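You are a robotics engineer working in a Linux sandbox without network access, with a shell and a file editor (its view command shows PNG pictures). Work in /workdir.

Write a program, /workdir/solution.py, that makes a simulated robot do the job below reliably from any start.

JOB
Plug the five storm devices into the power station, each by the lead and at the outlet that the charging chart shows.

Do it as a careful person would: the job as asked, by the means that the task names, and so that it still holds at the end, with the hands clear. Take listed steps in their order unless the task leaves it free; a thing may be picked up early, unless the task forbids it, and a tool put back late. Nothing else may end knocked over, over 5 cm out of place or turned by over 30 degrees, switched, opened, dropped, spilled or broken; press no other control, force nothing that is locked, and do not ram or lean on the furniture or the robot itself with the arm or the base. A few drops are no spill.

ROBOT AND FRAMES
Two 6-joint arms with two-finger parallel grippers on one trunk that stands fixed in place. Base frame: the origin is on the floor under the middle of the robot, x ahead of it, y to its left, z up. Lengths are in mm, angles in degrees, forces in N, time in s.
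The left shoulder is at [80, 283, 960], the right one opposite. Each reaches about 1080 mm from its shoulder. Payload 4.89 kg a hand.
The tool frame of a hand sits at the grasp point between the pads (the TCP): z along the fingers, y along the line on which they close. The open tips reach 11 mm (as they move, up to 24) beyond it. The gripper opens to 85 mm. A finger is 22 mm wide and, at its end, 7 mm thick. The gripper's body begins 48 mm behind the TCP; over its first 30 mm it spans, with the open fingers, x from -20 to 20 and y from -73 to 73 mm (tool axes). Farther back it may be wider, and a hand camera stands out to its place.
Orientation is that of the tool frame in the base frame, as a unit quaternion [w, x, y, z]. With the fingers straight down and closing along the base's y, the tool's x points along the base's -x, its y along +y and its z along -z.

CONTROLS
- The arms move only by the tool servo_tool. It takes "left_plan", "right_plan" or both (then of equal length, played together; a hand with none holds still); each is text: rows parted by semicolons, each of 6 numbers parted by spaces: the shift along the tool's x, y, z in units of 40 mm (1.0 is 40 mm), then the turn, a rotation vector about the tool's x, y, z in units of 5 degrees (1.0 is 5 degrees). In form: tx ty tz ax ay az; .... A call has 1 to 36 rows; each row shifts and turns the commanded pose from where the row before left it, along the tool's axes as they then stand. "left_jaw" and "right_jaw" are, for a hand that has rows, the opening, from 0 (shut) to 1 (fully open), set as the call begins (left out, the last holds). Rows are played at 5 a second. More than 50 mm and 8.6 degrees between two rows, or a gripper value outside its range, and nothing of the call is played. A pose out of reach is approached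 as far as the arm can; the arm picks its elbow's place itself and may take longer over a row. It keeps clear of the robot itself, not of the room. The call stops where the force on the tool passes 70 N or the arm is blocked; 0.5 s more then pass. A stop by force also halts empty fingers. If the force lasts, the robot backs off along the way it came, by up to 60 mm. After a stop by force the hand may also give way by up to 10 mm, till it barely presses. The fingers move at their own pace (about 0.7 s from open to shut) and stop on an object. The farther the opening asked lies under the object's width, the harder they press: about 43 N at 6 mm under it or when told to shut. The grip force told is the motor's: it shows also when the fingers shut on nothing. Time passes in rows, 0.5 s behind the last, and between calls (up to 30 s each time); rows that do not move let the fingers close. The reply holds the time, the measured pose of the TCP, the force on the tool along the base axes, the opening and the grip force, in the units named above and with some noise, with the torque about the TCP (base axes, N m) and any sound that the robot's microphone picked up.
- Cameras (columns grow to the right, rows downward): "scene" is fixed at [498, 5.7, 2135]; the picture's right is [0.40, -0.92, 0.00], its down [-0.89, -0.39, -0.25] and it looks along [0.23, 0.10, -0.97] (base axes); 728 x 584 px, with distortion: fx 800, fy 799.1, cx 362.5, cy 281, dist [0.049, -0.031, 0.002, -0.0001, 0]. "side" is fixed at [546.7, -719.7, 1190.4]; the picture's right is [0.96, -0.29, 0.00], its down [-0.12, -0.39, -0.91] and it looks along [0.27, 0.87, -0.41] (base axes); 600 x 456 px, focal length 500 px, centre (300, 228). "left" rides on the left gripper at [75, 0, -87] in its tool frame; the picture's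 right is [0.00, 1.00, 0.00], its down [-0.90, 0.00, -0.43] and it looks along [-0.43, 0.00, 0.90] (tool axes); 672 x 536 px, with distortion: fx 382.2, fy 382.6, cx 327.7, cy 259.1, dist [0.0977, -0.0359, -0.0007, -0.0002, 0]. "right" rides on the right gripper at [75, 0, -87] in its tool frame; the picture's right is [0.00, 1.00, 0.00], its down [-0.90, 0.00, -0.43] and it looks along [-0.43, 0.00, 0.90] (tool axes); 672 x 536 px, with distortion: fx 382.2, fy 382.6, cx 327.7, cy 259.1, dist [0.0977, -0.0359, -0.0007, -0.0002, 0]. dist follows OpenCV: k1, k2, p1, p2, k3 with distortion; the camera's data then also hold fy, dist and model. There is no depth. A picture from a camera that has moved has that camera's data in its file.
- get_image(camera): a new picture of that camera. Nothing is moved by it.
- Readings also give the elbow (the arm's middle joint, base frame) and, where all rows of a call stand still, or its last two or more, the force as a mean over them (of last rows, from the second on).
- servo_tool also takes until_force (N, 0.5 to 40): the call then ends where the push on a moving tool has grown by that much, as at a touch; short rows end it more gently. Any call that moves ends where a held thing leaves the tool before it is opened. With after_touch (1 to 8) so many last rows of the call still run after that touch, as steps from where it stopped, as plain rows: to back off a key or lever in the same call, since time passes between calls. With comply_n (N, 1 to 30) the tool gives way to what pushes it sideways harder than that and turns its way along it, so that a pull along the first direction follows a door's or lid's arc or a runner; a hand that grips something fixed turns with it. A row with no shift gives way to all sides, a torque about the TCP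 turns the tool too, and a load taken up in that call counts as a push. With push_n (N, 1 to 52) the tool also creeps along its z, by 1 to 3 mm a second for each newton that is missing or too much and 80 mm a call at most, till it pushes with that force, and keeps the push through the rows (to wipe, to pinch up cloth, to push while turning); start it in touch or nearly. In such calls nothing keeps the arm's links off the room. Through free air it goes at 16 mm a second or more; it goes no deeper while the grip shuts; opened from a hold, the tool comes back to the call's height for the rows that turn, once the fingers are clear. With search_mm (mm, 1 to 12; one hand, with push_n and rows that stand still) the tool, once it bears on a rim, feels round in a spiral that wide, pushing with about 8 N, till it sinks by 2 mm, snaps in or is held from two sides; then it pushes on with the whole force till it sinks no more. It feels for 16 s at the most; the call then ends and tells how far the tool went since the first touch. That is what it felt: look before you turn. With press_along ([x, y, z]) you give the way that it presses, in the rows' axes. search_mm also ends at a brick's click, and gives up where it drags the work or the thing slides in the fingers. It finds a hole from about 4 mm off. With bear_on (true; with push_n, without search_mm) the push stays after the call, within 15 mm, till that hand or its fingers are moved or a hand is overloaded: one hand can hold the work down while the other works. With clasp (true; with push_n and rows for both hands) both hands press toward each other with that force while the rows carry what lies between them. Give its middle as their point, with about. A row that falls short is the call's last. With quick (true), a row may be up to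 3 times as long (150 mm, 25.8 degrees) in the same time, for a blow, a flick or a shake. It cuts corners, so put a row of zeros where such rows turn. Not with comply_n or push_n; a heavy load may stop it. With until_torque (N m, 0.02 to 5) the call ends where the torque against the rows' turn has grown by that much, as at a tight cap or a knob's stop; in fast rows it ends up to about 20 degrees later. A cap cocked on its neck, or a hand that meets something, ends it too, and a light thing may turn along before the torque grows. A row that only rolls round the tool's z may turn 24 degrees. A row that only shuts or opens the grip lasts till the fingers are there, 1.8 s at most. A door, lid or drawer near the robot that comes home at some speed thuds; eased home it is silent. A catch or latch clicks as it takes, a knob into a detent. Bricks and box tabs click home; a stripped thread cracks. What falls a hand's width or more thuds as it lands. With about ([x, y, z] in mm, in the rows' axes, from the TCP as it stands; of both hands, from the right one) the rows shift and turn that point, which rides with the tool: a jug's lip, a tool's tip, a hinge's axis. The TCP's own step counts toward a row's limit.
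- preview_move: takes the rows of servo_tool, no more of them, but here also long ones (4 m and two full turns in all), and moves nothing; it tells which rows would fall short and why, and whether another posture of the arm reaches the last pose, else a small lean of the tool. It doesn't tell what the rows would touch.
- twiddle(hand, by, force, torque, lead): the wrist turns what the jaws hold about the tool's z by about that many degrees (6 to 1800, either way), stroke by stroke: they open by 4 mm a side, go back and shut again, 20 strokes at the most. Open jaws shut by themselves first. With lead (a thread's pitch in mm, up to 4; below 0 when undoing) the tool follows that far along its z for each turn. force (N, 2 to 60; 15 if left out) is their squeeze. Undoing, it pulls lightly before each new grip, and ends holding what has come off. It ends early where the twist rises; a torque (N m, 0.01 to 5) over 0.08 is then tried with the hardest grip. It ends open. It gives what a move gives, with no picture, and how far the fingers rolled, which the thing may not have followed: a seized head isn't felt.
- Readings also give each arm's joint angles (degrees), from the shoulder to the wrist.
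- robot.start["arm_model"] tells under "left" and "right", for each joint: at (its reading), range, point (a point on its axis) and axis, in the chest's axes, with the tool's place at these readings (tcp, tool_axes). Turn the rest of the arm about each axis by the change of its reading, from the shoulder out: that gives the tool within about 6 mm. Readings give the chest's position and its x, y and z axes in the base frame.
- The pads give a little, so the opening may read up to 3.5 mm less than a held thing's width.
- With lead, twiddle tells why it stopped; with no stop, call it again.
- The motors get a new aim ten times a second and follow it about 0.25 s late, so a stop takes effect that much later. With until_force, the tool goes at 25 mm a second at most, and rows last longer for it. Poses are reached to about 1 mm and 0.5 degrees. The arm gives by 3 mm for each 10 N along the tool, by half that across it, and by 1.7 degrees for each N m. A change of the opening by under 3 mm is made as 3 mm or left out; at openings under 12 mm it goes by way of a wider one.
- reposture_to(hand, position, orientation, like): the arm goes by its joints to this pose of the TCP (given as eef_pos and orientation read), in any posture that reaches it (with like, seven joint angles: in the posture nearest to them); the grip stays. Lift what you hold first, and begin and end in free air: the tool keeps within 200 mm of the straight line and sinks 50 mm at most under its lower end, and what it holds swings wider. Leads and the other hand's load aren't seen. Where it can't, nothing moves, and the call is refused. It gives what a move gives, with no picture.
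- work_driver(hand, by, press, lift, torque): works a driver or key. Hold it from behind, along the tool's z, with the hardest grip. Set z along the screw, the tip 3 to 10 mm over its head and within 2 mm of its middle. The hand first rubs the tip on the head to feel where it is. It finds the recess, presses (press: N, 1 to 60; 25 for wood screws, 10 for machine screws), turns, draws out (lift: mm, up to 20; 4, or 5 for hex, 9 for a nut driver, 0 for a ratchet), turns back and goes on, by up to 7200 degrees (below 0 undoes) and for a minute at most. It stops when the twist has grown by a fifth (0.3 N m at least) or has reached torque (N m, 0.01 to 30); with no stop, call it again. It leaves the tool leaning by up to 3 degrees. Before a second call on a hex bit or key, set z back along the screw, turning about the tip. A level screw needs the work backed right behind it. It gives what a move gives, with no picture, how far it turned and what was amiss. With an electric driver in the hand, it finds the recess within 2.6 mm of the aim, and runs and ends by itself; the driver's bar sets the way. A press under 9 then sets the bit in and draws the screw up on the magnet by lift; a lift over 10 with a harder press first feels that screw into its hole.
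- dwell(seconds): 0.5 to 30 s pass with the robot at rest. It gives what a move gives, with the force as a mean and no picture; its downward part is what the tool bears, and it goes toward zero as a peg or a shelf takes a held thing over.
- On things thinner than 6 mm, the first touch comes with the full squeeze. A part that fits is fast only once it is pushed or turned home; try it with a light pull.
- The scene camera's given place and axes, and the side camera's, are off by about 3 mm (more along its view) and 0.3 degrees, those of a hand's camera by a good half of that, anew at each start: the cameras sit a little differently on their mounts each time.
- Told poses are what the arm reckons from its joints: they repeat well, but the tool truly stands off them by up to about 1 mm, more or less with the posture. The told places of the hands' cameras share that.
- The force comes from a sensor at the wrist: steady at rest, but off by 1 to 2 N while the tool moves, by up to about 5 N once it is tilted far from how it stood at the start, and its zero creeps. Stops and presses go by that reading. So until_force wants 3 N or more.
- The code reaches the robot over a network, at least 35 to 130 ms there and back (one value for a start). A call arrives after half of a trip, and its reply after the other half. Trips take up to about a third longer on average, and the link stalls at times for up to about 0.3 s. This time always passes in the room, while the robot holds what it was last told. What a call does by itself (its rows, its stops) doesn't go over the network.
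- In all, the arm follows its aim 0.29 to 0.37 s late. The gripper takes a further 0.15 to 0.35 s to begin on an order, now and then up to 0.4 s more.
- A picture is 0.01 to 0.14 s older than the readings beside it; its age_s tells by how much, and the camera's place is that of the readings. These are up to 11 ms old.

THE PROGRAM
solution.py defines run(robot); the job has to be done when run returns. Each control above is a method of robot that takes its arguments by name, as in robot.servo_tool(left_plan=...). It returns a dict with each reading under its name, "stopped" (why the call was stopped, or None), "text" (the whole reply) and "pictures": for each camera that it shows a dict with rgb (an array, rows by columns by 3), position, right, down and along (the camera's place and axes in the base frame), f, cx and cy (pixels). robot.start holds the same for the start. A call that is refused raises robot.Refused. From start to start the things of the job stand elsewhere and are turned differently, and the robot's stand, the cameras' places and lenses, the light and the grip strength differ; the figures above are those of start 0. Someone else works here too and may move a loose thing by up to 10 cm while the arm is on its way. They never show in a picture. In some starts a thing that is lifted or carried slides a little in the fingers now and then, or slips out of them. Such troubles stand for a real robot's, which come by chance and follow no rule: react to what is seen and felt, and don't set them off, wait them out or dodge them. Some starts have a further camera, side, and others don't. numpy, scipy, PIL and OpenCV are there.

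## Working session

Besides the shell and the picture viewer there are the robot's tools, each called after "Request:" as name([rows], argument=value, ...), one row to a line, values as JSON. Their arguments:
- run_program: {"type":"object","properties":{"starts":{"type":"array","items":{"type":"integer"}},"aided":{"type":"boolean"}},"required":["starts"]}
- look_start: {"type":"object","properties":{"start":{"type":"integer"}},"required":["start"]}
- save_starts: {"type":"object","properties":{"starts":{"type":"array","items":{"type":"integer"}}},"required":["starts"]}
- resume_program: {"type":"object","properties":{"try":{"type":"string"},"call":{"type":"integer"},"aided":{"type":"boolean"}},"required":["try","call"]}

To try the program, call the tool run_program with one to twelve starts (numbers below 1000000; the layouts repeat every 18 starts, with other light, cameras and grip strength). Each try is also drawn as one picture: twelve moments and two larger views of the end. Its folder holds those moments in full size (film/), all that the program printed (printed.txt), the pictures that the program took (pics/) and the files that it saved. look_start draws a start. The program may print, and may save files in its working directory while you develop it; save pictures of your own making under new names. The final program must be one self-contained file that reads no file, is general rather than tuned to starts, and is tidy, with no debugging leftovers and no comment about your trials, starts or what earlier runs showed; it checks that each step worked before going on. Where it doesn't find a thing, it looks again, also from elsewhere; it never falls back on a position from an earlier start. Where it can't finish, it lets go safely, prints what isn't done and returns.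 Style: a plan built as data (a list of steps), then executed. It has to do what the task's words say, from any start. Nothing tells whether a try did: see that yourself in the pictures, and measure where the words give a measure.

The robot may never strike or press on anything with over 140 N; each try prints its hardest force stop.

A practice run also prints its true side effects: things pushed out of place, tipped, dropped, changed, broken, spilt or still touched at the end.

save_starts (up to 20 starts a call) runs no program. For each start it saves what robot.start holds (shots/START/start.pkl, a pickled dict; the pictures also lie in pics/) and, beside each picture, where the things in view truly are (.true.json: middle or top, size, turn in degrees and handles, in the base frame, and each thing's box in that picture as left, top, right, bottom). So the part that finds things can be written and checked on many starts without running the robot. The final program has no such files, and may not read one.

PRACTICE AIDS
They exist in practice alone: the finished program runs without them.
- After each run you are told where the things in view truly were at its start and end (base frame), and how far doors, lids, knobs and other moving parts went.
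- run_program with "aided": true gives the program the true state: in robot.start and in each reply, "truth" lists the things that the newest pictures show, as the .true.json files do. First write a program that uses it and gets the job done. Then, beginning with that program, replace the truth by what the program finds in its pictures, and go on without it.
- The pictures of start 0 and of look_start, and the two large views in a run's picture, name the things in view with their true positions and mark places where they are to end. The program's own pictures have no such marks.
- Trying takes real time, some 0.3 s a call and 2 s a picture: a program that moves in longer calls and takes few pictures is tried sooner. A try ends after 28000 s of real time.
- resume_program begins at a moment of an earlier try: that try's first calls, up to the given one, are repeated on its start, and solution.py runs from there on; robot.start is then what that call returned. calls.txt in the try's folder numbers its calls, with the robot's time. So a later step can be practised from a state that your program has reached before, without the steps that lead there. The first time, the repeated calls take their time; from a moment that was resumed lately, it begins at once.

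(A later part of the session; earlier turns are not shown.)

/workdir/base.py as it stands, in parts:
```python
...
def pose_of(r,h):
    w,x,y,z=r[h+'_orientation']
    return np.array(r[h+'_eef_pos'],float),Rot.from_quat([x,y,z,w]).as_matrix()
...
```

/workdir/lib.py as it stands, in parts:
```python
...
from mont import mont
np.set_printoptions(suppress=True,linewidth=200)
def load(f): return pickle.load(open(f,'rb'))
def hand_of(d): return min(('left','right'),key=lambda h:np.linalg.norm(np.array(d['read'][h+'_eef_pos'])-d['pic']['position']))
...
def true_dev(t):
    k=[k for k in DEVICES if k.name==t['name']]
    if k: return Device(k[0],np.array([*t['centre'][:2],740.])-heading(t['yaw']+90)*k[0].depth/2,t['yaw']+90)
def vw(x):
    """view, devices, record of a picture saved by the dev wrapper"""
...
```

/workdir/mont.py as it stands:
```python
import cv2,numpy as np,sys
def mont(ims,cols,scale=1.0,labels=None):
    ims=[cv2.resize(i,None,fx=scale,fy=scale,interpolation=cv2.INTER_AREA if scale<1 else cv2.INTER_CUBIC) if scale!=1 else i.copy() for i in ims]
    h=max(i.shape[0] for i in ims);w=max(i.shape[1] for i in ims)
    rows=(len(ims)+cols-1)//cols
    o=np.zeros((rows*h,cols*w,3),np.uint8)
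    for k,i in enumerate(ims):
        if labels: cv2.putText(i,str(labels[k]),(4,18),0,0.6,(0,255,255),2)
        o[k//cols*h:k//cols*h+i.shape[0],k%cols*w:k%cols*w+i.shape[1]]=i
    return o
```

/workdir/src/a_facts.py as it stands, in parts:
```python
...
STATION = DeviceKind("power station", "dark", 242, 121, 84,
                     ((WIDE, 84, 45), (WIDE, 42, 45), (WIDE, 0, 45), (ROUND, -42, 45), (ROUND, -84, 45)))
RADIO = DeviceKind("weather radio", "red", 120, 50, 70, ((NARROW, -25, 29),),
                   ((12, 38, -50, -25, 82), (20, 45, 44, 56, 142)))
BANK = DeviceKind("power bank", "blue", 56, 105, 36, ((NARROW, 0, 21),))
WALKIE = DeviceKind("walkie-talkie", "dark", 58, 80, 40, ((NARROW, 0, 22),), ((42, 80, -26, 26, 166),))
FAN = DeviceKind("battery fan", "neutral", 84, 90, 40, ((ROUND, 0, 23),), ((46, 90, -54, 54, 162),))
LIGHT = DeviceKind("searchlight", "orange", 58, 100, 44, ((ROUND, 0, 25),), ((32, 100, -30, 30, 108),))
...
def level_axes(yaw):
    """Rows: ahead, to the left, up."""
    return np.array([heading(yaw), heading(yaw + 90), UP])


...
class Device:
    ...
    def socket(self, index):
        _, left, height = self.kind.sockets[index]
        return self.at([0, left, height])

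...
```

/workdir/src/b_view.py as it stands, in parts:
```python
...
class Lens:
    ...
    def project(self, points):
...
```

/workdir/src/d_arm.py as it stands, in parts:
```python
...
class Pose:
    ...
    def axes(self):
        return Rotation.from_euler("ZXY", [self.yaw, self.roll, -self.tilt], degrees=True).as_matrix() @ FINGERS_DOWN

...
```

```bash
cd /workdir && cat > t_ins.py <<'E'
from lib import *
import sys
# truth of held plug vs socket in the stand-off pictures
for run in sys.argv[1:]:
  for x in sorted(glob.glob(f'runs/{run}/p*_insert.pkl')):
    v,D,d=vw(x); h=hand_of(d); p,R=pose_of(d['read'],h); tip=p+23.5*R[:,2]
    T=[t for t in d['truth'] if 'plug' in t['name']]
    if not T: print(x[-15:-11],'no truth'); continue
    t=min(T,key=lambda t:np.linalg.norm(np.array(t['centre'])-tip))
    k,i=min(((k,i) for k in D for i in range(len(k.sockets))),key=lambda a:abs(D[a[0]].socket(a[1])[1]-tip[1]))
    TD=[true_dev(u) for u in d['truth'] if u['name']==k.name]
    s=(TD[0] if TD else D[k])
    print(x[-15:-11],h[0],t['name'],k.name.split()[-1],i+1,'plug-socket',level_axes(s.yaw)@(t['centre']-s.socket(i)),'yaw',round(t['yaw']+90-s.yaw),'tilt',t['tilt'],'| dev est err',(D[k].foot-s.foot)[:2] if TD else None,round(D[k].yaw-s.yaw,1),'size',t['size'])
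E
sed -i 's/np.set_printoptions(suppress=True,linewidth=200)/np.set_printoptions(suppress=True,linewidth=200,precision=1)/' lib.py; python t_ins.py 022_start20
cat > crop.py <<'E'
from lib import *
import sys
# crop.py RUN size zoom ids... : crops around the plug nearest to the camera's foot (watch) or the gap (insert)
run,size,zoom=sys.argv[1],int(sys.argv[2]),float(sys.argv[3]); ims=[];lab=[]
for a in sys.argv[4:]:
    r,n=(a.split(':') if ':' in a else (run,a))
    v,D,d=vw(f'runs/{r}/p{int(n):03d}'); im=d['pic']['rgb'][...,::-1]
    if d['read'][hand_of(d)+'_opening']<80: c=(328,335)
    else:
        foot=v.origin+v.axes[2]*(746-v.origin[2])/v.axes[2][2]; foot=0.3*foot+0.7*np.r_[v.origin[:2],746]
        T=[t for t in d['truth'] or [] if 'plug' in t['name']]
        c=v.project(min((np.array(t['centre'],float) for t in T),key=lambda c:np.linalg.norm(c-foot)) if T else foot)
    ims.append(cv2.resize(cv2.getRectSubPix(np.ascontiguousarray(im),(size,size),tuple(map(float,c)))[::-1,::-1],None,fx=zoom,fy=zoom,interpolation=cv2.INTER_CUBIC)); lab.append(a)
cv2.imwrite('v/a.png',mont(ims,max(1,int(1300/size/zoom)),1,lab))
E
python crop.py 022_start20 100 2.5 22 27 30 50 73 28 31 51 74 63
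```

```text
p023 l blue wide plug station 2 plug-socket [-35.5  -0.   -1. ] yaw 0 tilt 90 | dev est err [-1.  -0.5] -0.5 size [18.0, 11.0, 47.0]
p028 l red wide plug station 1 plug-socket [-34.5  -1.   -1. ] yaw -1 tilt 90 | dev est err [-0.6 -0.7] 0.0 size [18.0, 11.0, 47.0]
p031 l red wide plug station 1 plug-socket [-34.5  -0.    0. ] yaw -1 tilt 89 | dev est err [-0.8 -0.6] 0.0 size [18.0, 11.0, 47.0]
p037 r green wide plug station 3 plug-socket [-33.5  -1.    1. ] yaw 1 tilt 90 | dev est err [-0.4 -0.1] 0.5 size [18.0, 11.0, 47.0]
p041 r white round plug station 4 plug-socket [-37.5  -0.    1. ] yaw 0 tilt 89 | dev est err [-0.7 -0.1] 0.0 size [12.0, 12.0, 48.0]
p046 r orange round plug station 5 plug-socket [-34.5  -0.    0. ] yaw 0 tilt 94 | dev est err [-1.3  0.1] 0.0 size [12.0, 12.0, 48.0]
p051 r blue narrow plug bank 1 plug-socket [-34.5  -0.   -1. ] yaw 0 tilt 90 | dev est err [-1.6  0.3] -0.1 size [14.0, 10.0, 44.0]
p054 r blue narrow plug bank 1 plug-socket [-33.5  -0.   -1. ] yaw 0 tilt 90 | dev est err [-1.8  0.1] 0.4 size [14.0, 10.0, 44.0]
p057 r blue narrow plug bank 1 plug-socket [-33.5  -0.   -1. ] yaw 0 tilt 90 | dev est err [-1.7 -0.1] -0.6 size [14.0, 10.0, 44.0]
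p060 r blue narrow plug bank 1 plug-socket [-34.5  -0.   -2. ] yaw 0 tilt 90 | dev est err [-1.7  0.3] -0.6 size [14.0, 10.0, 44.0]
p063 l red narrow plug radio 1 plug-socket [-36.  -0.  -1.] yaw 1 tilt 90 | dev est err [-2.3 -0.9] 0.2 size [14.0, 10.0, 44.0]
p066 l red narrow plug radio 1 plug-socket [-35.7   2.2  -2. ] yaw 0 tilt 90 | dev est err [-1.6 -0.2] -0.3 size [14.0, 10.0, 44.0]
p069 l red narrow plug radio 1 plug-socket [-37.    1.4  -1. ] yaw 0 tilt 90 | dev est err [-2.2 -0.6] -0.8 size [14.0, 10.0, 44.0]
p074 r green narrow plug walkie-talkie 1 plug-socket [-34.1   0.4  -2. ] yaw -1 tilt 91 | dev est err [-2.4  0.6] -0.4 size [14.0, 10.0, 44.0]
p077 r green narrow plug walkie-talkie 1 plug-socket [-34.  -0.  -2.] yaw 0 tilt 90 | dev est err [-2.2  0.4] 0.1 size [14.0, 10.0, 44.0]
p080 r green narrow plug walkie-talkie 1 plug-socket [-34.  -0.  -2.] yaw 0 tilt 90 | dev est err [-2.2  0.4] 0.6 size [14.0, 10.0, 44.0]
p083 r green narrow plug walkie-talkie 1 plug-socket [-34.  -1.  -3.] yaw 1 tilt 90 | dev est err [-2.1  0.4] 1.1 size [14.0, 10.0, 44.0]
p086 l white round plug fan 1 plug-socket [-38.   2.  -1.] yaw 0 tilt 90 | dev est err [-1.9  0.2] -0.3 size [12.0, 12.0, 48.0]
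p091 r orange round plug searchlight 1 plug-socket [-35.1  -0.5   0. ] yaw 0 tilt 90 | dev est err [-1.5  1. ] 0.4 size [12.0, 12.0, 48.0]
```

View /workdir/v/a.png

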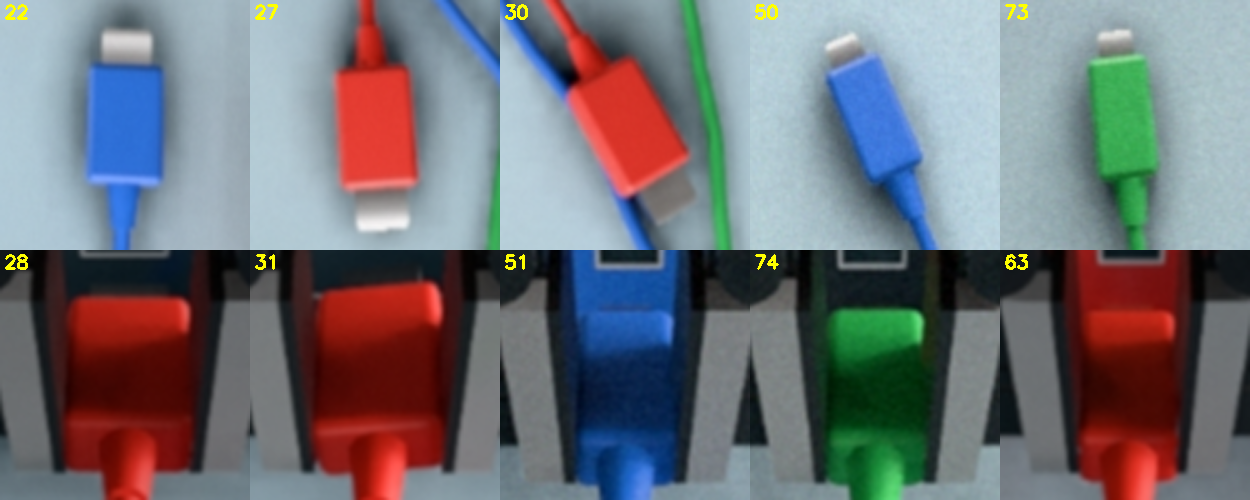

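```bash
cd /workdir && sed -n '330,345p' runs/022_start20/calls.txt | cut -c1-250; cat > t1.py <<'E'
from lib import *
import sys,re
for run in sorted(glob.glob('runs/02[12]_*')):
  L=open(run+'/log.txt').read()
  out=[]
  for x in sorted(glob.glob(f'{run}/p*_insert.pkl')):
    n=int(x[-14:-11]); v,D,d=vw(x); h=hand_of(d); p,R=pose_of(d['read'],h); tip=p+23.5*R[:,2]
    T=[t for t in d['truth'] if 'plug' in t['name']]
    if not T: continue
    t=min(T,key=lambda t:np.linalg.norm(np.array(t['centre'])-tip))
    k,i=min(((k,i) for k in D for i in range(len(k.sockets))),key=lambda a:abs(D[a[0]].socket(a[1])[1]-tip[1]))
    m=re.search(rf'press_home  -> (\w+) \[#\d+ p{n}\]',L)
    g=re.findall(r'grasp .*grip\(-4,(\d+),([\d.]+),.*F \[(.*?)\]',L[:m.start()])[-1]
    nominal=D[k].socket(i)[2]-k.sockets[i][0].height/2+float(g[1])+11*np.sin(np.radians(float(g[0])))
    true={STATION:46,BANK:22,WALKIE:23,RADIO:30,FAN:24,LIGHT:26}[k]
    out.append(f"{h[0]}{k.name.split()[-1][:2]}{'D' if g[0]=='15' else 'S'} {tip[2]-nominal:+.1f} {t['centre'][2]-740-true:+.0f} F{float(g[2].split()[2]):.0f} {'ok' if m[1]=='True' else 'XX'}")
  print(run[5:],round(d['table'],1),' | '.join(out))
E
python t1.py
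```

```text
330 591.6 s servo_tool
331 593.8 s servo_tool
332 594.7 s servo_tool
333 600.1 s servo_tool
334 600.2 s get_image
335 601.8 s servo_tool
336 603.1 s servo_tool
337 604.4 s servo_tool
338 605.6 s servo_tool
339 606.9 s servo_tool
340 608.2 s servo_tool
341 609.5 s servo_tool
342 610.7 s servo_tool
343 612.0 s servo_tool
344 613.2 s servo_tool
345 614.9 s servo_tool
021_start19 740.9 lstD -2.0 -2 F0 ok | rstD -1.5 -2 F2 ok | rstD -1.3 -1 F4 ok | rstD -1.5 -2 F4 ok | rbaD -1.4 -1 F1 ok | lraD +0.9 +0 F0 ok | rwaD -1.8 -2 F1 ok | lfaD +1.2 +0 F-0 ok | rseD -1.2 -1 F6 ok
021_start34 740.2 lstD +0.2 -1 F-0 ok | lstS +0.4 -2 F-1 ok | rstS +1.2 +0 F0 ok | rstD +0.4 -1 F1 ok | rstD +0.1 -1 F0 ok | rbaD +0.2 -2 F1 ok | lraD -0.2 -1 F-1 ok | rwaD +0.6 +0 F1 ok | lfaD -0.0 +0 F-0 ok | rseD +0.3 -1 F1 ok
022_start20 740.5 lstS -2.0 -2 F0 ok | lstD -1.9 -2 F1 XX | lstS -2.8 -1 F2 ok | rstD +0.3 +0 F0 ok | rstD -0.0 +0 F-1 ok | rstS -1.3 -1 F0 ok | rbaD -2.0 -2 F2 XX | rbaD -1.9 -2 F0 XX | rbaD -2.3 -2 F2 XX | rbaD -2.8 -3 F2 XX | lraD -1.9 -2 F2 XX | lraD -2.7 -3 F2 XX | lraD -1.6 -2 F2 ok | rwaD -2.6 -3 F2 XX | rwaD -3.2 -3 F2 XX | rwaD -3.3 -3 F2 XX | rwaD -3.4 -4 F3 XX | lfaD -2.2 -2 F1 ok | rseD +0.5 -1 F-0 ok
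022_start21 740.6 lstD -0.4 -1 F1 ok | rstD -0.5 -2 F4 ok | rstD -1.6 -2 F0 ok | rstD -2.2 -2 F1 ok | rstD -2.2 -2 F0 ok | rbaD -1.5 -1 F-0 ok | lraD +1.0 +0 F2 ok | rwaD -0.1 -1 F0 ok | lfaD +0.5 -1 F2 ok | rseD -0.1 -1 F-0 ok
022_start23 741.1 lstS -1.6 -1 F0 ok | lstS +0.8 +0 F1 ok | rstS +0.9 +0 F0 ok | rstD +1.5 -2 F0 ok | rstD +2.0 +1 F0 ok | rbaD +2.3 +0 F0 ok | lraD -1.1 -1 F0 XX | lraD -1.9 +1 F1 XX | lraD -2.8 +0 F1 XX | lraD -2.5 +1 F1 XX | rwaD +3.3 +1 F0 ok | lfaD -2.1 -2 F0 ok | rseD +2.7 +0 F1 ok
022_start27 740.7 rstD +2.2 +0 F-0 XX | rstD +2.2 +5 F-0 XX | lstD -2.0 -1 F1 XX | lstD -1.7 -1 F2 ok | lstD -2.4 -3 F-0 ok | rstD +0.8 +0 F1 ok | rstD +0.2 -1 F0 ok | rstD +0.3 -1 F1 ok | lraD -2.4 -2 F2 XX | lraD -3.2 -3 F2 XX | lraD -3.3 -3 F3 ok | rwaD -1.3 -2 F-0 XX | rwaD -2.0 -2 F-0 XX | rwaD -1.5 -2 F-1 ok | lfaD +1.7 +0 F0 ok | rseD -2.2 -2 F-1 ok
022_start29 740.8 lstD +1.8 +1 F-0 ok | lstD +2.9 +1 F1 XX | lstD +3.6 +2 F1 ok | rbaS -1.8 -2 F0 XX | rstD -25.9 -26 F4 XX | rstD -26.1 -27 F4 XX | rbaD -2.9 -3 F4 XX | lraD -2.0 -2 F1 ok | rwaD +1.7 -1 F0 ok | lfaD -2.2 -3 F1 XX | lfaD -0.9 -2 F1 ok | rstD -18.9 -21 F-0 ok
022_start33 740.7 lstD -0.2 -1 F1 XX | lstD +2.4 +1 F1 XX | lstD +4.0 +2 F0 XX | lstD +3.9 +2 F0 XX | lstS -0.8 -2 F0 ok | lstS -2.0 -2 F1 ok | lstD -3.3 -3 F1 ok | lstS -3.3 -3 F1 ok | lraD -1.6 -2 F1 ok | rwaD +2.4 +1 F2 ok | lfaD -2.5 -2 F1 ok | rseD +1.2 +0 F0 ok
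```

```bash
cd /workdir; wc -l src/*.py dev_tail.py; cat src/a_facts.py src/d_arm.py
```

```text
  133 src/a_facts.py
  134 src/b_view.py
  212 src/c_find.py
  164 src/d_arm.py
   70 src/e_grip.py
  376 src/f_job.py
   84 dev_tail.py
 1173 total
"""Plugs the five storm devices into the power station as the charging chart shows.

The hands' cameras find the devices, their sockets and the plugs. Each device is first slid
home against its stop; then the leads go into the station, and last into the devices.
Lengths are in mm, angles in degrees, forces in N; heights count from the table's top.
"""
from dataclasses import dataclass, replace
from functools import cache, cached_property

import cv2
import numpy as np
from scipy.ndimage import map_coordinates
from scipy.optimize import minimize
from scipy.spatial.transform import Rotation

# ---------------------------------------------------------------- what the things are like


@dataclass(frozen=True)
class PlugKind:
    name: str
    width: float
    height: float
    pin: float          # length of the metal part
    rounding: float
    rim: tuple          # width and height of the rim of its socket


WIDE = PlugKind("wide", 18, 11, 9, 1.5, (14, 6.5))
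NARROW = PlugKind("narrow", 14, 10, 6.5, 1.5, (10.5, 4.7))
ROUND = PlugKind("round", 12, 12, 10, 4, (7.5, 7.5))
BODY = 28               # length of every plug's body


@dataclass(frozen=True)
class DeviceKind:
    name: str
    colour: str         # of its front face
    width: float
    depth: float
    height: float
    sockets: tuple      # (plug kind, distance to the left of the face's middle, height)
    tall_parts: tuple = ()   # boxes: (from depth, to depth, from left, to left, top)


STATION = DeviceKind("power station", "dark", 242, 121, 84,
                     ((WIDE, 84, 45), (WIDE, 42, 45), (WIDE, 0, 45), (ROUND, -42, 45), (ROUND, -84, 45)))
RADIO = DeviceKind("weather radio", "red", 120, 50, 70, ((NARROW, -25, 29),),
                   ((12, 38, -50, -25, 82), (20, 45, 44, 56, 142)))
BANK = DeviceKind("power bank", "blue", 56, 105, 36, ((NARROW, 0, 21),))
WALKIE = DeviceKind("walkie-talkie", "dark", 58, 80, 40, ((NARROW, 0, 22),), ((42, 80, -26, 26, 166),))
FAN = DeviceKind("battery fan", "neutral", 84, 90, 40, ((ROUND, 0, 23),), ((46, 90, -54, 54, 162),))
LIGHT = DeviceKind("searchlight", "orange", 58, 100, 44, ((ROUND, 0, 25),), ((32, 100, -30, 30, 108),))
DEVICES = (FAN, RADIO, STATION, BANK, LIGHT, WALKIE)

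# The charging chart: outlet, lead, device.
CHART = ((1, "red", RADIO), (2, "blue", BANK), (3, "green", WALKIE), (4, "white", FAN), (5, "orange", LIGHT))
LEAD_COLOURS = tuple(colour for _, colour, _ in CHART)
LEAD_ENDS = {colour: tuple(dict.fromkeys((STATION.sockets[outlet - 1][0], device.sockets[0][0])))
             for outlet, colour, device in CHART}

UP = np.array([0.0, 0.0, 1.0])


def heading(yaw):
    """The level unit vector that points along yaw."""
    return np.array([np.cos(np.radians(yaw)), np.sin(np.radians(yaw)), 0.0])


def level_axes(yaw):
    """Rows: ahead, to the left, up."""
    return np.array([heading(yaw), heading(yaw + 90), UP])


def wrapped(angle):
    return (angle + 180) % 360 - 180


def lattice(*ranges):
    """All combinations of the given coordinates, one to a row."""
    return np.stack(np.meshgrid(*ranges, indexing="ij"), -1).reshape(-1, len(ranges)).astype(float)


def ramp(value, zero, one):
    return np.clip((value - zero) / (one - zero), 0, 1)


def climb(score, start, steps, tolerance=0.05):
    """The place near start where score is highest, and the score there."""
    start = np.array(start, float)
    simplex = np.vstack([start, start + np.diag(steps)])
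    best = minimize(lambda x: -score(x), start, method="Nelder-Mead",
                    options={"initial_simplex": simplex, "xatol": tolerance, "fatol": np.inf, "maxfev": 250})
    return best.x, -best.fun


@dataclass
class Device:
    """A device as it stands: the foot of its face's middle, the way into the face, its filled sockets."""
    kind: DeviceKind
    foot: np.ndarray
    yaw: float
    taken: tuple = ()

    def at(self, local):
        return self.foot + np.asarray(local, float) @ level_axes(self.yaw)

    def socket(self, index):
        _, left, height = self.kind.sockets[index]
        return self.at([0, left, height])

    def boxes(self):
        kind = self.kind
        return ((0, kind.depth, -kind.width / 2, kind.width / 2, kind.height),) + kind.tall_parts


@dataclass
class Plug:
    """A plug as it lies: the point of the table under its body's middle, and where it points."""
    colour: str
    kind: PlugKind
    foot: np.ndarray
    yaw: float
    on_edge: bool = False
    fit: float = 0.0

    @property
    def width(self):
        return self.kind.height if self.on_edge else self.kind.width

    def at(self, local):
        return self.foot + np.asarray(local, float) @ level_axes(self.yaw)


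# ---------------------------------------------------------------- the arms

TIP = 23.5                                  # from the TCP to the ends of the nearly shut fingers
CAMERA = np.array([75, 0, -87 - TIP])       # in tool axes, from the fingers' ends
OPEN = 85
FINGERS_DOWN = np.diag([-1.0, 1.0, -1.0])


@dataclass(frozen=True)
class Pose:
    """Where the fingers end. The hand faces along yaw; tilt leans its wrist back, roll to the right."""
    tip: np.ndarray
    yaw: float = 0.0
    tilt: float = 0.0
    roll: float = 0.0

    @classmethod
    def putting(cls, local, point, yaw, tilt, roll=0.0):
        """The pose that has this point of the tool at that point of the room."""
        return cls(point - cls(np.zeros(3), yaw, tilt, roll).at(local), yaw, tilt, roll)

    @cached_property
    def axes(self):
        return Rotation.from_euler("ZXY", [self.yaw, self.roll, -self.tilt], degrees=True).as_matrix() @ FINGERS_DOWN

    @property
    def tcp(self):
        return self.at([0, 0, -TIP])

    @property
    def angles(self):
        return np.array([self.yaw, self.tilt, self.roll])

    def at(self, local):
        return self.tip + np.asarray(local, float) @ self.axes.T

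    def local(self, point):
        return (point - self.tip) @ self.axes

    def shifted(self, shift):
        return replace(self, tip=self.tip + shift)

    def drawn_back(self, distance):
        return self.shifted(-distance * self.axes[:, 2])

    def towards(self, other, part):
        return Pose(self.tip + part * (other.tip - self.tip), *(self.angles + part * (other.angles - self.angles)))


@cache
def hand_outline(opening):
    """Points on the outside of the gripper and its camera (tool axes, from the fingers' ends)."""
    half = opening / 2
    points = []
    for rise in (0, 6, 18, 30, 38, 46, 58, 70, 82, 95, 110):
        fingers = np.interp(rise, (0, 6, 30, 60), (half + 7, half + 14.5, half + 14.5, half + 31))
        links = np.interp(rise, (30, 46, 70, 95), (0, 46, 56, 66))
        long, wide = 11 if rise < 37 else 19.5, max(fingers, links)
        points.append(lattice((-long, 0, long), np.linspace(-wide, wide, 9), [-rise]))
    points.append(lattice(np.linspace(-54, 98, 12), (-28, 0, 28), (-110, -130, -150)))
    return np.vstack(points)


def clearance(pose, opening, devices):
    """The least distance between the hand and the devices."""
    points = pose.at(hand_outline(round(opening)))
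    least = np.inf
    for device in devices:
        local = (points - device.foot) @ level_axes(device.yaw).T
        for near, far, right, left, top in device.boxes():
            outside = np.maximum(np.maximum([near, right, -np.inf] - local, local - [far, left, top]), 0)
            least = min(least, np.linalg.norm(outside, axis=1).min())
    return least


class Arm:
    """One arm: the pose it is told to hold, and what it felt and heard in its last move."""

    def __init__(self, robot, side):
        self.robot, self.side = robot, side
        self.sign = 1 if side == "left" else -1
        self.reading = robot.start
        first_joint = np.array(robot.start["arm_model"][side]["point"][0])
        self.base = np.array(robot.start["chest position"]) + first_joint @ np.array(robot.start["chest axes"])
        self.pose = self.measured()
        self.mount = np.zeros(3)
        self.heard = ""

    @property
    def force(self):
        return np.array(self.reading[f"{self.side}_wrist_force"])

    @property
    def opening(self):
        return self.reading[f"{self.side}_opening"]

    def measured(self):
        w, x, y, z = self.reading[f"{self.side}_orientation"]
        axes = Rotation.from_quat([x, y, z, w]).as_matrix()
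        yaw, roll, pitch = Rotation.from_matrix(axes @ FINGERS_DOWN).as_euler("ZXY", degrees=True)
        return Pose(np.array(self.reading[f"{self.side}_eef_pos"]) + TIP * axes[:, 2], yaw, -pitch, roll)

    def spare_reach(self, pose):
        """How much farther the arm could stretch than this pose asks."""
        x, y, z = pose.at([0, 0, -TIP - 242]) - self.base
        if abs(pose.yaw - np.degrees(np.arctan2(y, x))) > 160:
            return -np.inf
        return 811 - np.hypot(np.sqrt(max(x * x + y * y - 133 ** 2, 0)) - 97, z)

    def drawn_in(self, pose):
        """The pose, brought nearer to the arm's base if it is out of reach."""
        inward = (self.base - pose.tip) * [1, 1, 0]
        short = np.clip(4 - self.spare_reach(pose), 0, 150)
        return pose.shifted(1.1 * short * inward / np.linalg.norm(inward))

    def _rows(self, poses, step):
        rows, last = [], self.pose
        for goal in poses:
            start = last
            turn = np.abs(goal.angles - start.angles).sum()
            count = int(max(np.linalg.norm(goal.tip - start.tip) / step, turn / 8)) + 1
            for pose in (start.towards(goal, (i + 1) / count) for i in range(count)):
                twist = Rotation.from_matrix(last.axes.T @ pose.axes).as_rotvec(degrees=True)
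                rows.append(np.r_[(pose.tcp - last.tcp) @ last.axes / 40, twist / 5])
                last = pose
        return rows

    def move(self, *poses, opening=None, step=45, hold=0, **options):
        """Goes through the poses and stays for hold rows. False where the move was stopped."""
        rows = self._rows(poses, step) + [np.zeros(6)] * hold
        if opening is not None:
            options[f"{self.side}_jaw"] = opening / OPEN
        self.heard = ""
        for first in range(0, len(rows), 36):
            plan = "; ".join(" ".join(f"{value:.5f}" for value in row) for row in rows[first:first + 36])
            self.reading = self.robot.servo_tool(**{f"{self.side}_plan": plan}, **options)
            self.heard += "".join(line for line in self.reading["text"].splitlines() if line.startswith("heard"))
            if self.reading["stopped"]:
                self.pose = self.measured()
                return False
        self.pose = poses[-1] if poses else self.pose
        measured = self.measured()
        astray = np.linalg.norm(measured.tip - self.pose.tip) > 4 and np.linalg.norm(self.force) < 5
        if astray or "push_n" in options:
            self.pose = measured
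        return True

    def set_fingers(self, opening):
        """Opens or shuts the fingers, and waits till they stand still."""
        self.move(opening=opening, hold=5)
        for _ in range(3):
            before = self.opening
            if abs(before - opening) < 1.5:
                break
            self.move(hold=1)
            if abs(self.opening - before) < 0.3:
                break

    def picture(self):
        return self.robot.get_image(camera=self.side)["pictures"][self.side]

    def view(self, table):
        return View(self.picture(), self.pose.axes @ self.mount, table, self.opening > OPEN - 5)
```

```bash
cd /workdir; cat src/f_job.py
```

```text
# ---------------------------------------------------------------- the job

TABLE_GUESS = 740
AHEAD = heading(0)


@dataclass
class Hold:
    """A plug in a hand, and where it was taken from."""
    arm: Arm
    plug: Plug
    grip: Grip

    def lasts(self):
        return abs(self.arm.opening - self.plug.width) < 1.5


class Job:
    def __init__(self, robot):
        self.arms = [Arm(robot, "left"), Arm(robot, "right")]
        self.table = TABLE_GUESS
        self.devices = {}                                   # by kind, as last seen
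        self.loose = {colour: [] for colour in LEAD_COLOURS}  # the plugs that lie on the table
        self.parked = set()

    # ------------------------------------------------------------ getting about

    def best_arm(self, *poses):
        return max(self.arms, key=lambda arm: min(arm.spare_reach(pose) for pose in poses))

    def room(self, pose, opening):
        return clearance(pose, opening, self.devices.values())

    def fly(self, arm, goal, opening):
        """Takes an empty hand to the goal, over everything on the table; the other hand makes way."""
        for other in self.arms:
            if other is not arm:
                self.park(other)
        self.parked.discard(arm)
        self._cross(arm, goal, opening)

    def park(self, arm):
        if arm not in self.parked:
            self._cross(arm, Pose(np.array([520, 430 * arm.sign, self.table + 240]), tilt=15), OPEN)
            self.parked.add(arm)

    def _cross(self, arm, goal, opening):
        for height in (110, 200):
            start, end = (arm.drawn_in(pose.shifted(max(self.table + height - pose.tip[2], 0) * UP))
                          for pose in (arm.pose, goal))
            if min(self.room(start.towards(end, part), OPEN) for part in np.linspace(0, 1, 12)) > 8:
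                break
        if start.tip[2] > arm.pose.tip[2] + 5:
            arm.move(start, step=30)
        arm.move(end, arm.drawn_in(goal), opening=opening, step=40, hold=2)

    def look(self, arm, pose):
        self.fly(arm, pose, OPEN)
        return arm.view(self.table)

    def look_ahead(self, point, back, above, tilt, yaw=0.0):
        """A view of the point from a camera that far back from it and that far above it."""
        pose = Pose.putting(CAMERA, point - back * heading(yaw) + above * UP, yaw, tilt)
        return self.look(self.best_arm(pose), pose)

    def look_down(self, arm, point):
        front = min(device.foot[0] for device in self.devices.values())
        camera = np.array([min(point[0], front - 70), point[1] - 20 * arm.sign, self.table + 235])
        return self.look(arm, Pose.putting(CAMERA, camera, 90 * arm.sign, -10))

    # ------------------------------------------------------------ getting to know the scene

    def check_cameras(self):
        for arm in self.arms:
            for x, y in ((720, 400), (700, 250), (680, 100)):
                self.fly(arm, Pose(np.array([x, y * arm.sign, self.table + 200]), tilt=-10), OPEN)
                pose = arm.measured()
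                error = mount_error(arm.picture(), pose.tcp, pose.axes)
                if error is not None:
                    arm.mount = error
                    break
        return True

    def feel_table(self):
        arm = self.arms[0]
        view = self.look(arm, Pose(np.array([640, 200, self.table + 240]), tilt=10))
        spots = lattice(np.arange(660, 770, 5), np.arange(50, 400, 5), [self.table])
        patch = lattice(np.arange(-16, 17, 4), np.arange(-22, 23, 4), [0])
        bare = view.sample(view.masks["table"] * view.free, spots[:, None] + patch).mean(1)
        spot = Pose(spots[np.argmax(bare)])
        self.fly(arm, spot.shifted(45 * UP), 14)
        if arm.move(spot.shifted(-25 * UP), step=2, until_force=4):
            return False
        self.table = arm.pose.tip[2]
        return True

    def survey(self):
        """Looks along the whole table, from two distances if need be, for the devices and the loose plugs."""
        views = []
        for x, height, tilt in ((640, 238, 18), (700, 280, 8)):
            for y in (400, 200, 0, -200, -400):
                views.append(self.look(self.arms[y < 0], Pose(np.array([x, y, self.table + height]), tilt=tilt)))
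            places = lattice(np.arange(740, 1000, 8), np.arange(-600, 640, 8))
            for kind in DEVICES:
                self.note(find_device(views, kind, places))
            for colour in LEAD_COLOURS:
                self.loose[colour] = distinct([plug for view in views for plug in find_plugs(
                    view, colour, LEAD_ENDS[colour], self.devices.values(), (760, view.origin[1]), (220, 220))])
            plugged = sum(len(device.taken) for device in self.devices.values())
            if len(self.devices) == len(DEVICES) and sum(map(len, self.loose.values())) + plugged >= 2 * len(CHART):
                break
        return STATION in self.devices

    def note(self, device):
        """Remembers where a device has been seen."""
        if device is not None:
            known = self.devices.get(device.kind, device)
            device = self.devices[device.kind] = replace(device, taken=known.taken)
        return device

    def locate(self, kind):
        """Looks for a device where it last stood, then all along the table."""
        for _ in range(2):
            if kind in self.devices:
                foot = self.devices[kind].foot
                view = self.look_ahead(foot, 210, 260, 15)
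                places = foot[:2] + lattice(np.arange(-120, 81, 6), np.arange(-110, 111, 6))
                if self.note(find_device([view], kind, places)):
                    return self.devices[kind]
            self.survey()
        return None

    def sight(self, kind, index):
        """The device as a close look at this socket shows it; None if the socket isn't where it was."""
        device = self.devices.get(kind)
        if device is None:
            return None
        view = self.look_ahead(device.socket(index), 140, 135, 30, device.yaw)
        return self.note(find_socket(view, align_face(view, device), index, (10, 6)))

    # ------------------------------------------------------------ seating the devices

    def seat(self, kind):
        """Slides a device back against its stop, so that it can take the push of a plug."""
        device = self.locate(kind)
        for _ in range(3):
            if device is None:
                break
            gap = 14 + 20 * abs(np.tan(np.radians(device.yaw)))
            start = Pose.putting([-11, 0, 0], device.foot - gap * AHEAD + 22 * UP, 0, 15)
            arm = self.best_arm(start.shifted(50 * AHEAD))
            self.fly(arm, start.shifted(35 * UP), 28)
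            arm.move(start, step=10)
            gone = 0.0
            while gone < 130:
                before = gone
                arm.move(start.shifted((gone + 60) * AHEAD), step=2, until_force=36 if kind is STATION else 7)
                gone = (arm.pose.tip - start.tip) @ AHEAD
                if gone - before < 3:
                    break
            arm.move(start.shifted((gone - 15) * AHEAD), start.shifted((gone - 30) * AHEAD + 30 * UP), step=15)
            stop = device.foot + (gone - gap) * AHEAD
            self.note(replace(device, foot=stop))
            device = self.locate(kind)
            if device is not None and abs(device.foot[0] - stop[0]) < 12 and abs(device.yaw) < 12:
                return True
        return False

    # ------------------------------------------------------------ picking a plug

    def expected_plug(self, colour, device, index):
        """The loose plug of this lead that is meant for the socket, as last seen."""
        kind = device.kind.sockets[index][0]
        plugs = self.loose[colour][:2]
        if kind is ROUND and device.kind is STATION:
            partner = self.devices.get(next(other for _, lead, other in CHART if lead == colour), device)
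            return max(plugs, key=lambda plug: abs(plug.foot[1] - partner.foot[1]), default=None)
        return next((plug for plug in plugs + self.loose[colour] if plug.kind is kind), plugs[0] if plugs else None)

    def remember(self, old, new):
        self.loose[old.colour] = [new] * (new is not None) + [p for p in self.loose[old.colour] if p is not old]

    def watch(self, colour, device, index):
        """The plug for this socket as a close look shows it, and that view; (None, None) if it isn't found."""
        kinds = LEAD_ENDS[colour] if device.kind is STATION else (device.kind.sockets[index][0],)
        for _ in range(4):
            expected = self.expected_plug(colour, device, index)
            if expected is not None:
                arm = self.best_arm(DEEP.pose(expected), DEEP.at_socket(device, index))
                view = self.look_down(arm, expected.foot)
                seen = find_plugs(view, colour, kinds, self.devices.values(), expected.foot, (120, 120), True)
                plug = max(seen, key=lambda p: p.fit - np.linalg.norm(p.foot - expected.foot) / 500, default=None)
                self.remember(expected, plug)
                if plug is not None:
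                    if np.linalg.norm(plug.foot - expected.foot) < 30:
                        return plug, view
                    continue
            self.survey()
        return None, None

    def carrier(self, plug, grip, device, index):
        """The arm that can take the plug with this grip and bring it to the socket, or None."""
        poses = grip.pose(plug), grip.at_socket(device, index, 8)
        arm = self.best_arm(*poses)
        fits = min(map(arm.spare_reach, poses)) > 0 and self.room(poses[0], plug.width + 2 * GAP) > 3
        return arm if fits else None

    def grasp(self, arm, plug, grip):
        pose = grip.pose(plug)
        self.fly(arm, pose.drawn_back(40), plug.width + 2 * GAP)
        arm.set_fingers(plug.width + 2 * GAP)
        arm.move(pose.drawn_back(16), step=12)
        arm.move(pose, step=5, hold=1)
        hold = Hold(arm, plug, grip)
        if arm.force[2] < 12:
            arm.set_fingers(0)
            if hold.lasts():
                return replace(hold, grip=replace(grip, low=grip.low + arm.measured().tip[2] - pose.tip[2]))
        self.let_go(arm)
        return None

    def let_go(self, arm):
        arm.set_fingers(max(arm.opening, 12) + 2 * GAP)
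        arm.move(arm.pose.drawn_back(45), step=15)

    def lay_down(self, hold, place):
        """Lowers the held plug onto the table at that place and lets go."""
        pose = hold.grip.pose(place)
        hold.arm.move(pose.shifted(14 * UP), step=20)
        hold.arm.move(pose.shifted(0.5 * UP), step=3, until_force=8)
        self.let_go(hold.arm)
        self.remember(hold.plug, place)

    def rake(self, plug):
        """Draws a plug away from the devices with the fingertips."""
        front = min(self.devices.values(), key=lambda device: abs(device.foot[1] - plug.foot[1])).foot[0]
        far_side = plug.at(lattice((-BODY / 2, BODY / 2), (-plug.width / 2, plug.width / 2), [0]))[:, 0].max()
        heel = np.array([min(far_side + 3, front - 25), plug.foot[1], self.table + 4.3])
        start = Pose.putting([11, 0, 0], heel, 0, 15)
        arm = self.best_arm(start)
        self.fly(arm, start.drawn_back(45), 12)
        arm.move(start.drawn_back(16), step=10)
        arm.move(start, step=2, until_force=4)
        way = max(plug.foot[0] - (front - 68), 10) + 3
        arm.move(arm.pose.shifted(-way * AHEAD), step=5)
        arm.move(arm.pose.shifted(2 * AHEAD + 4 * UP), arm.pose.shifted(40 * UP), step=12)
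        self.remember(plug, replace(plug, foot=plug.foot - (way - 3) * AHEAD))

    def shift(self, plug, clutter, device, index):
        """Lays a plug where it can be taken cleanly. False where the hand has no room to take it."""
        grips = [Grip(ahead, 4, 4.3, turn) for turn in (0, 180) for ahead in range(-16, 17, 2)]
        grips = [grip for grip in grips if self.room(grip.pose(plug), plug.width + 2 * GAP) > 3
                 and max(arm.spare_reach(grip.pose(plug)) for arm in self.arms) > 0]
        if not grips:
            return False
        grip = min(grips, key=lambda g: clutter.in_the_way(g) + 0.1 * g.ahead ** 2 + 0.2 * max(abs(g.pose(plug).yaw), 100)
                   + 0.05 * g.turn)
        arm = self.best_arm(grip.pose(plug))
        yaw = np.clip(plug.yaw, -100, 100)
        place = next((place for place in clutter.clear_places((yaw, 0.7 * yaw))
                      if arm.spare_reach(grip.pose(place)) > 0 and self.room(grip.pose(place), 26) > 8
                      and self.carrier(place, DEEP, device, index)), None)
        hold = place and self.grasp(arm, plug, grip)
        if hold:
            lifted = arm.pose
            slipped_out = lifted.shifted(2 * UP + 25 * np.sign(grip.ahead) * heading(plug.yaw))
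            if clutter.on_top() > 12 and self.room(slipped_out, 26) > 3 and arm.spare_reach(slipped_out) > 0:
                lifted = slipped_out
            arm.move(lifted, lifted.shifted(14 * UP), step=8)
            self.lay_down(hold, place)
        return True

    def pick(self, colour, device, index):
        """Takes the plug for this socket, after freeing it if need be. None where that fails."""
        for tolerance in (15, 15, 20, 30, 50, 90):
            plug, view = self.watch(colour, device, index)
            if plug is None:
                return None
            clutter = Clutter(view, plug, self.devices.values())
            grips = [grip for grip in (DEEP, SHALLOW) if self.carrier(plug, grip, device, index)
                     and max(clutter.against(), clutter.in_the_way(grip)) < tolerance]
            if grips and not plug.on_edge:
                hold = self.grasp(self.carrier(plug, grips[0], device, index), plug, grips[0])
                if hold:
                    return hold
            elif not self.shift(plug, clutter, device, index):
                self.rake(plug)
        return None

    # ------------------------------------------------------------ plugging in

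    def route(self, hold, device, index):
        """The way from where the plug lay to the socket. It turns while still low, so that the lead folds flat."""
        start = hold.grip.pose(hold.plug).shifted(14 * UP)
        end = hold.grip.at_socket(device, index, -hold.plug.kind.pin - 10)
        away = start.shifted(min(device.foot[0] - 75 - start.tip[0], 0) * AHEAD)
        turned = replace(away.towards(replace(end, tip=away.tip), 1), tip=away.tip + 0.12 * (end.tip - away.tip) * [0, 1, 0])
        over = end.shifted(24 * UP)
        rising = replace(over, tip=np.array([*turned.towards(over, 0.4).tip[:2], over.tip[2]]))
        return [hold.arm.drawn_in(pose) for pose in (start, away, turned, rising, over)] + [end]

    def press_home(self, hold, device, index):
        """Pushes the plug on in small steps. True once it has clicked."""
        arm = hold.arm
        rest = arm.force
        for depth in np.arange(-hold.plug.kind.pin - 2, 20, 2):
            arm.move(hold.grip.at_socket(device, index, depth), step=3, hold=2)
            if "snap" in arm.heard:
                return True
            if (rest - arm.force) @ heading(device.yaw) > 40 or not hold.lasts():
                break
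        return False

    def insert(self, hold, device, index):
        """Carries the plug to the socket and pushes it home; failing that, puts it back."""
        arm = hold.arm
        route = self.route(hold, device, index)
        if arm.move(*route, step=18, hold=2) and hold.lasts():
            arm.picture()
            if self.press_home(hold, device, index):
                arm.move(arm.measured())
                self.let_go(arm)
                return True
            arm.move(route[-1], step=6)
            if hold.lasts() and arm.move(*route[::-1], step=18):
                self.lay_down(hold, hold.plug)
                return False
        self.remember(hold.plug, replace(hold.plug, foot=np.array([*arm.pose.tip[:2], self.table])))
        self.let_go(arm)
        return False

    def is_plugged(self, colour, kind, index):
        device = self.devices[kind]
        return shows_plug(self.look_ahead(device.socket(index), 85, 225, 8, device.yaw), colour, device, index)

    def connect(self, colour, kind, index):
        """Plugs one end of a lead into its socket."""
        for _ in range(4):
            device = self.sight(kind, index) or (self.seat(kind) and self.sight(kind, index))
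            hold = device and self.pick(colour, device, index)
            if hold and self.insert(hold, device, index):
                self.remember(hold.plug, None)
                self.devices[kind] = replace(device, taken=device.taken + (index,))
                if self.is_plugged(colour, kind, index):
                    return True
                return False
        return False

    def finish(self):
        for arm in self.arms:
            self.park(arm)
        return True


def make_plan():
    """The steps as (what it achieves, method of Job, its arguments)."""
    leads = sorted(CHART, key=lambda line: ("blue", "red", "green", "white", "orange").index(line[1]))
    return [
        ("check the cameras", Job.check_cameras, ()),
        ("find the table's top", Job.feel_table, ()),
        ("find the devices and the leads", Job.survey, ()),
        *[(f"seat the {kind.name}", Job.seat, (kind,)) for kind in DEVICES],
        *[(f"plug the {colour} lead into outlet {outlet}", Job.connect, (colour, STATION, outlet - 1))
          for outlet, colour, _ in leads],
        *[(f"plug the {colour} lead into the {kind.name}", Job.connect, (colour, kind, 0))
          for _, colour, kind in leads],
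        ("move the hands clear", Job.finish, ()),
    ]


def run(robot):
    job = Job(robot)
    for words, step, arguments in make_plan():
        if not step(job, *arguments):
            print(f"Not done: {words}.")
```

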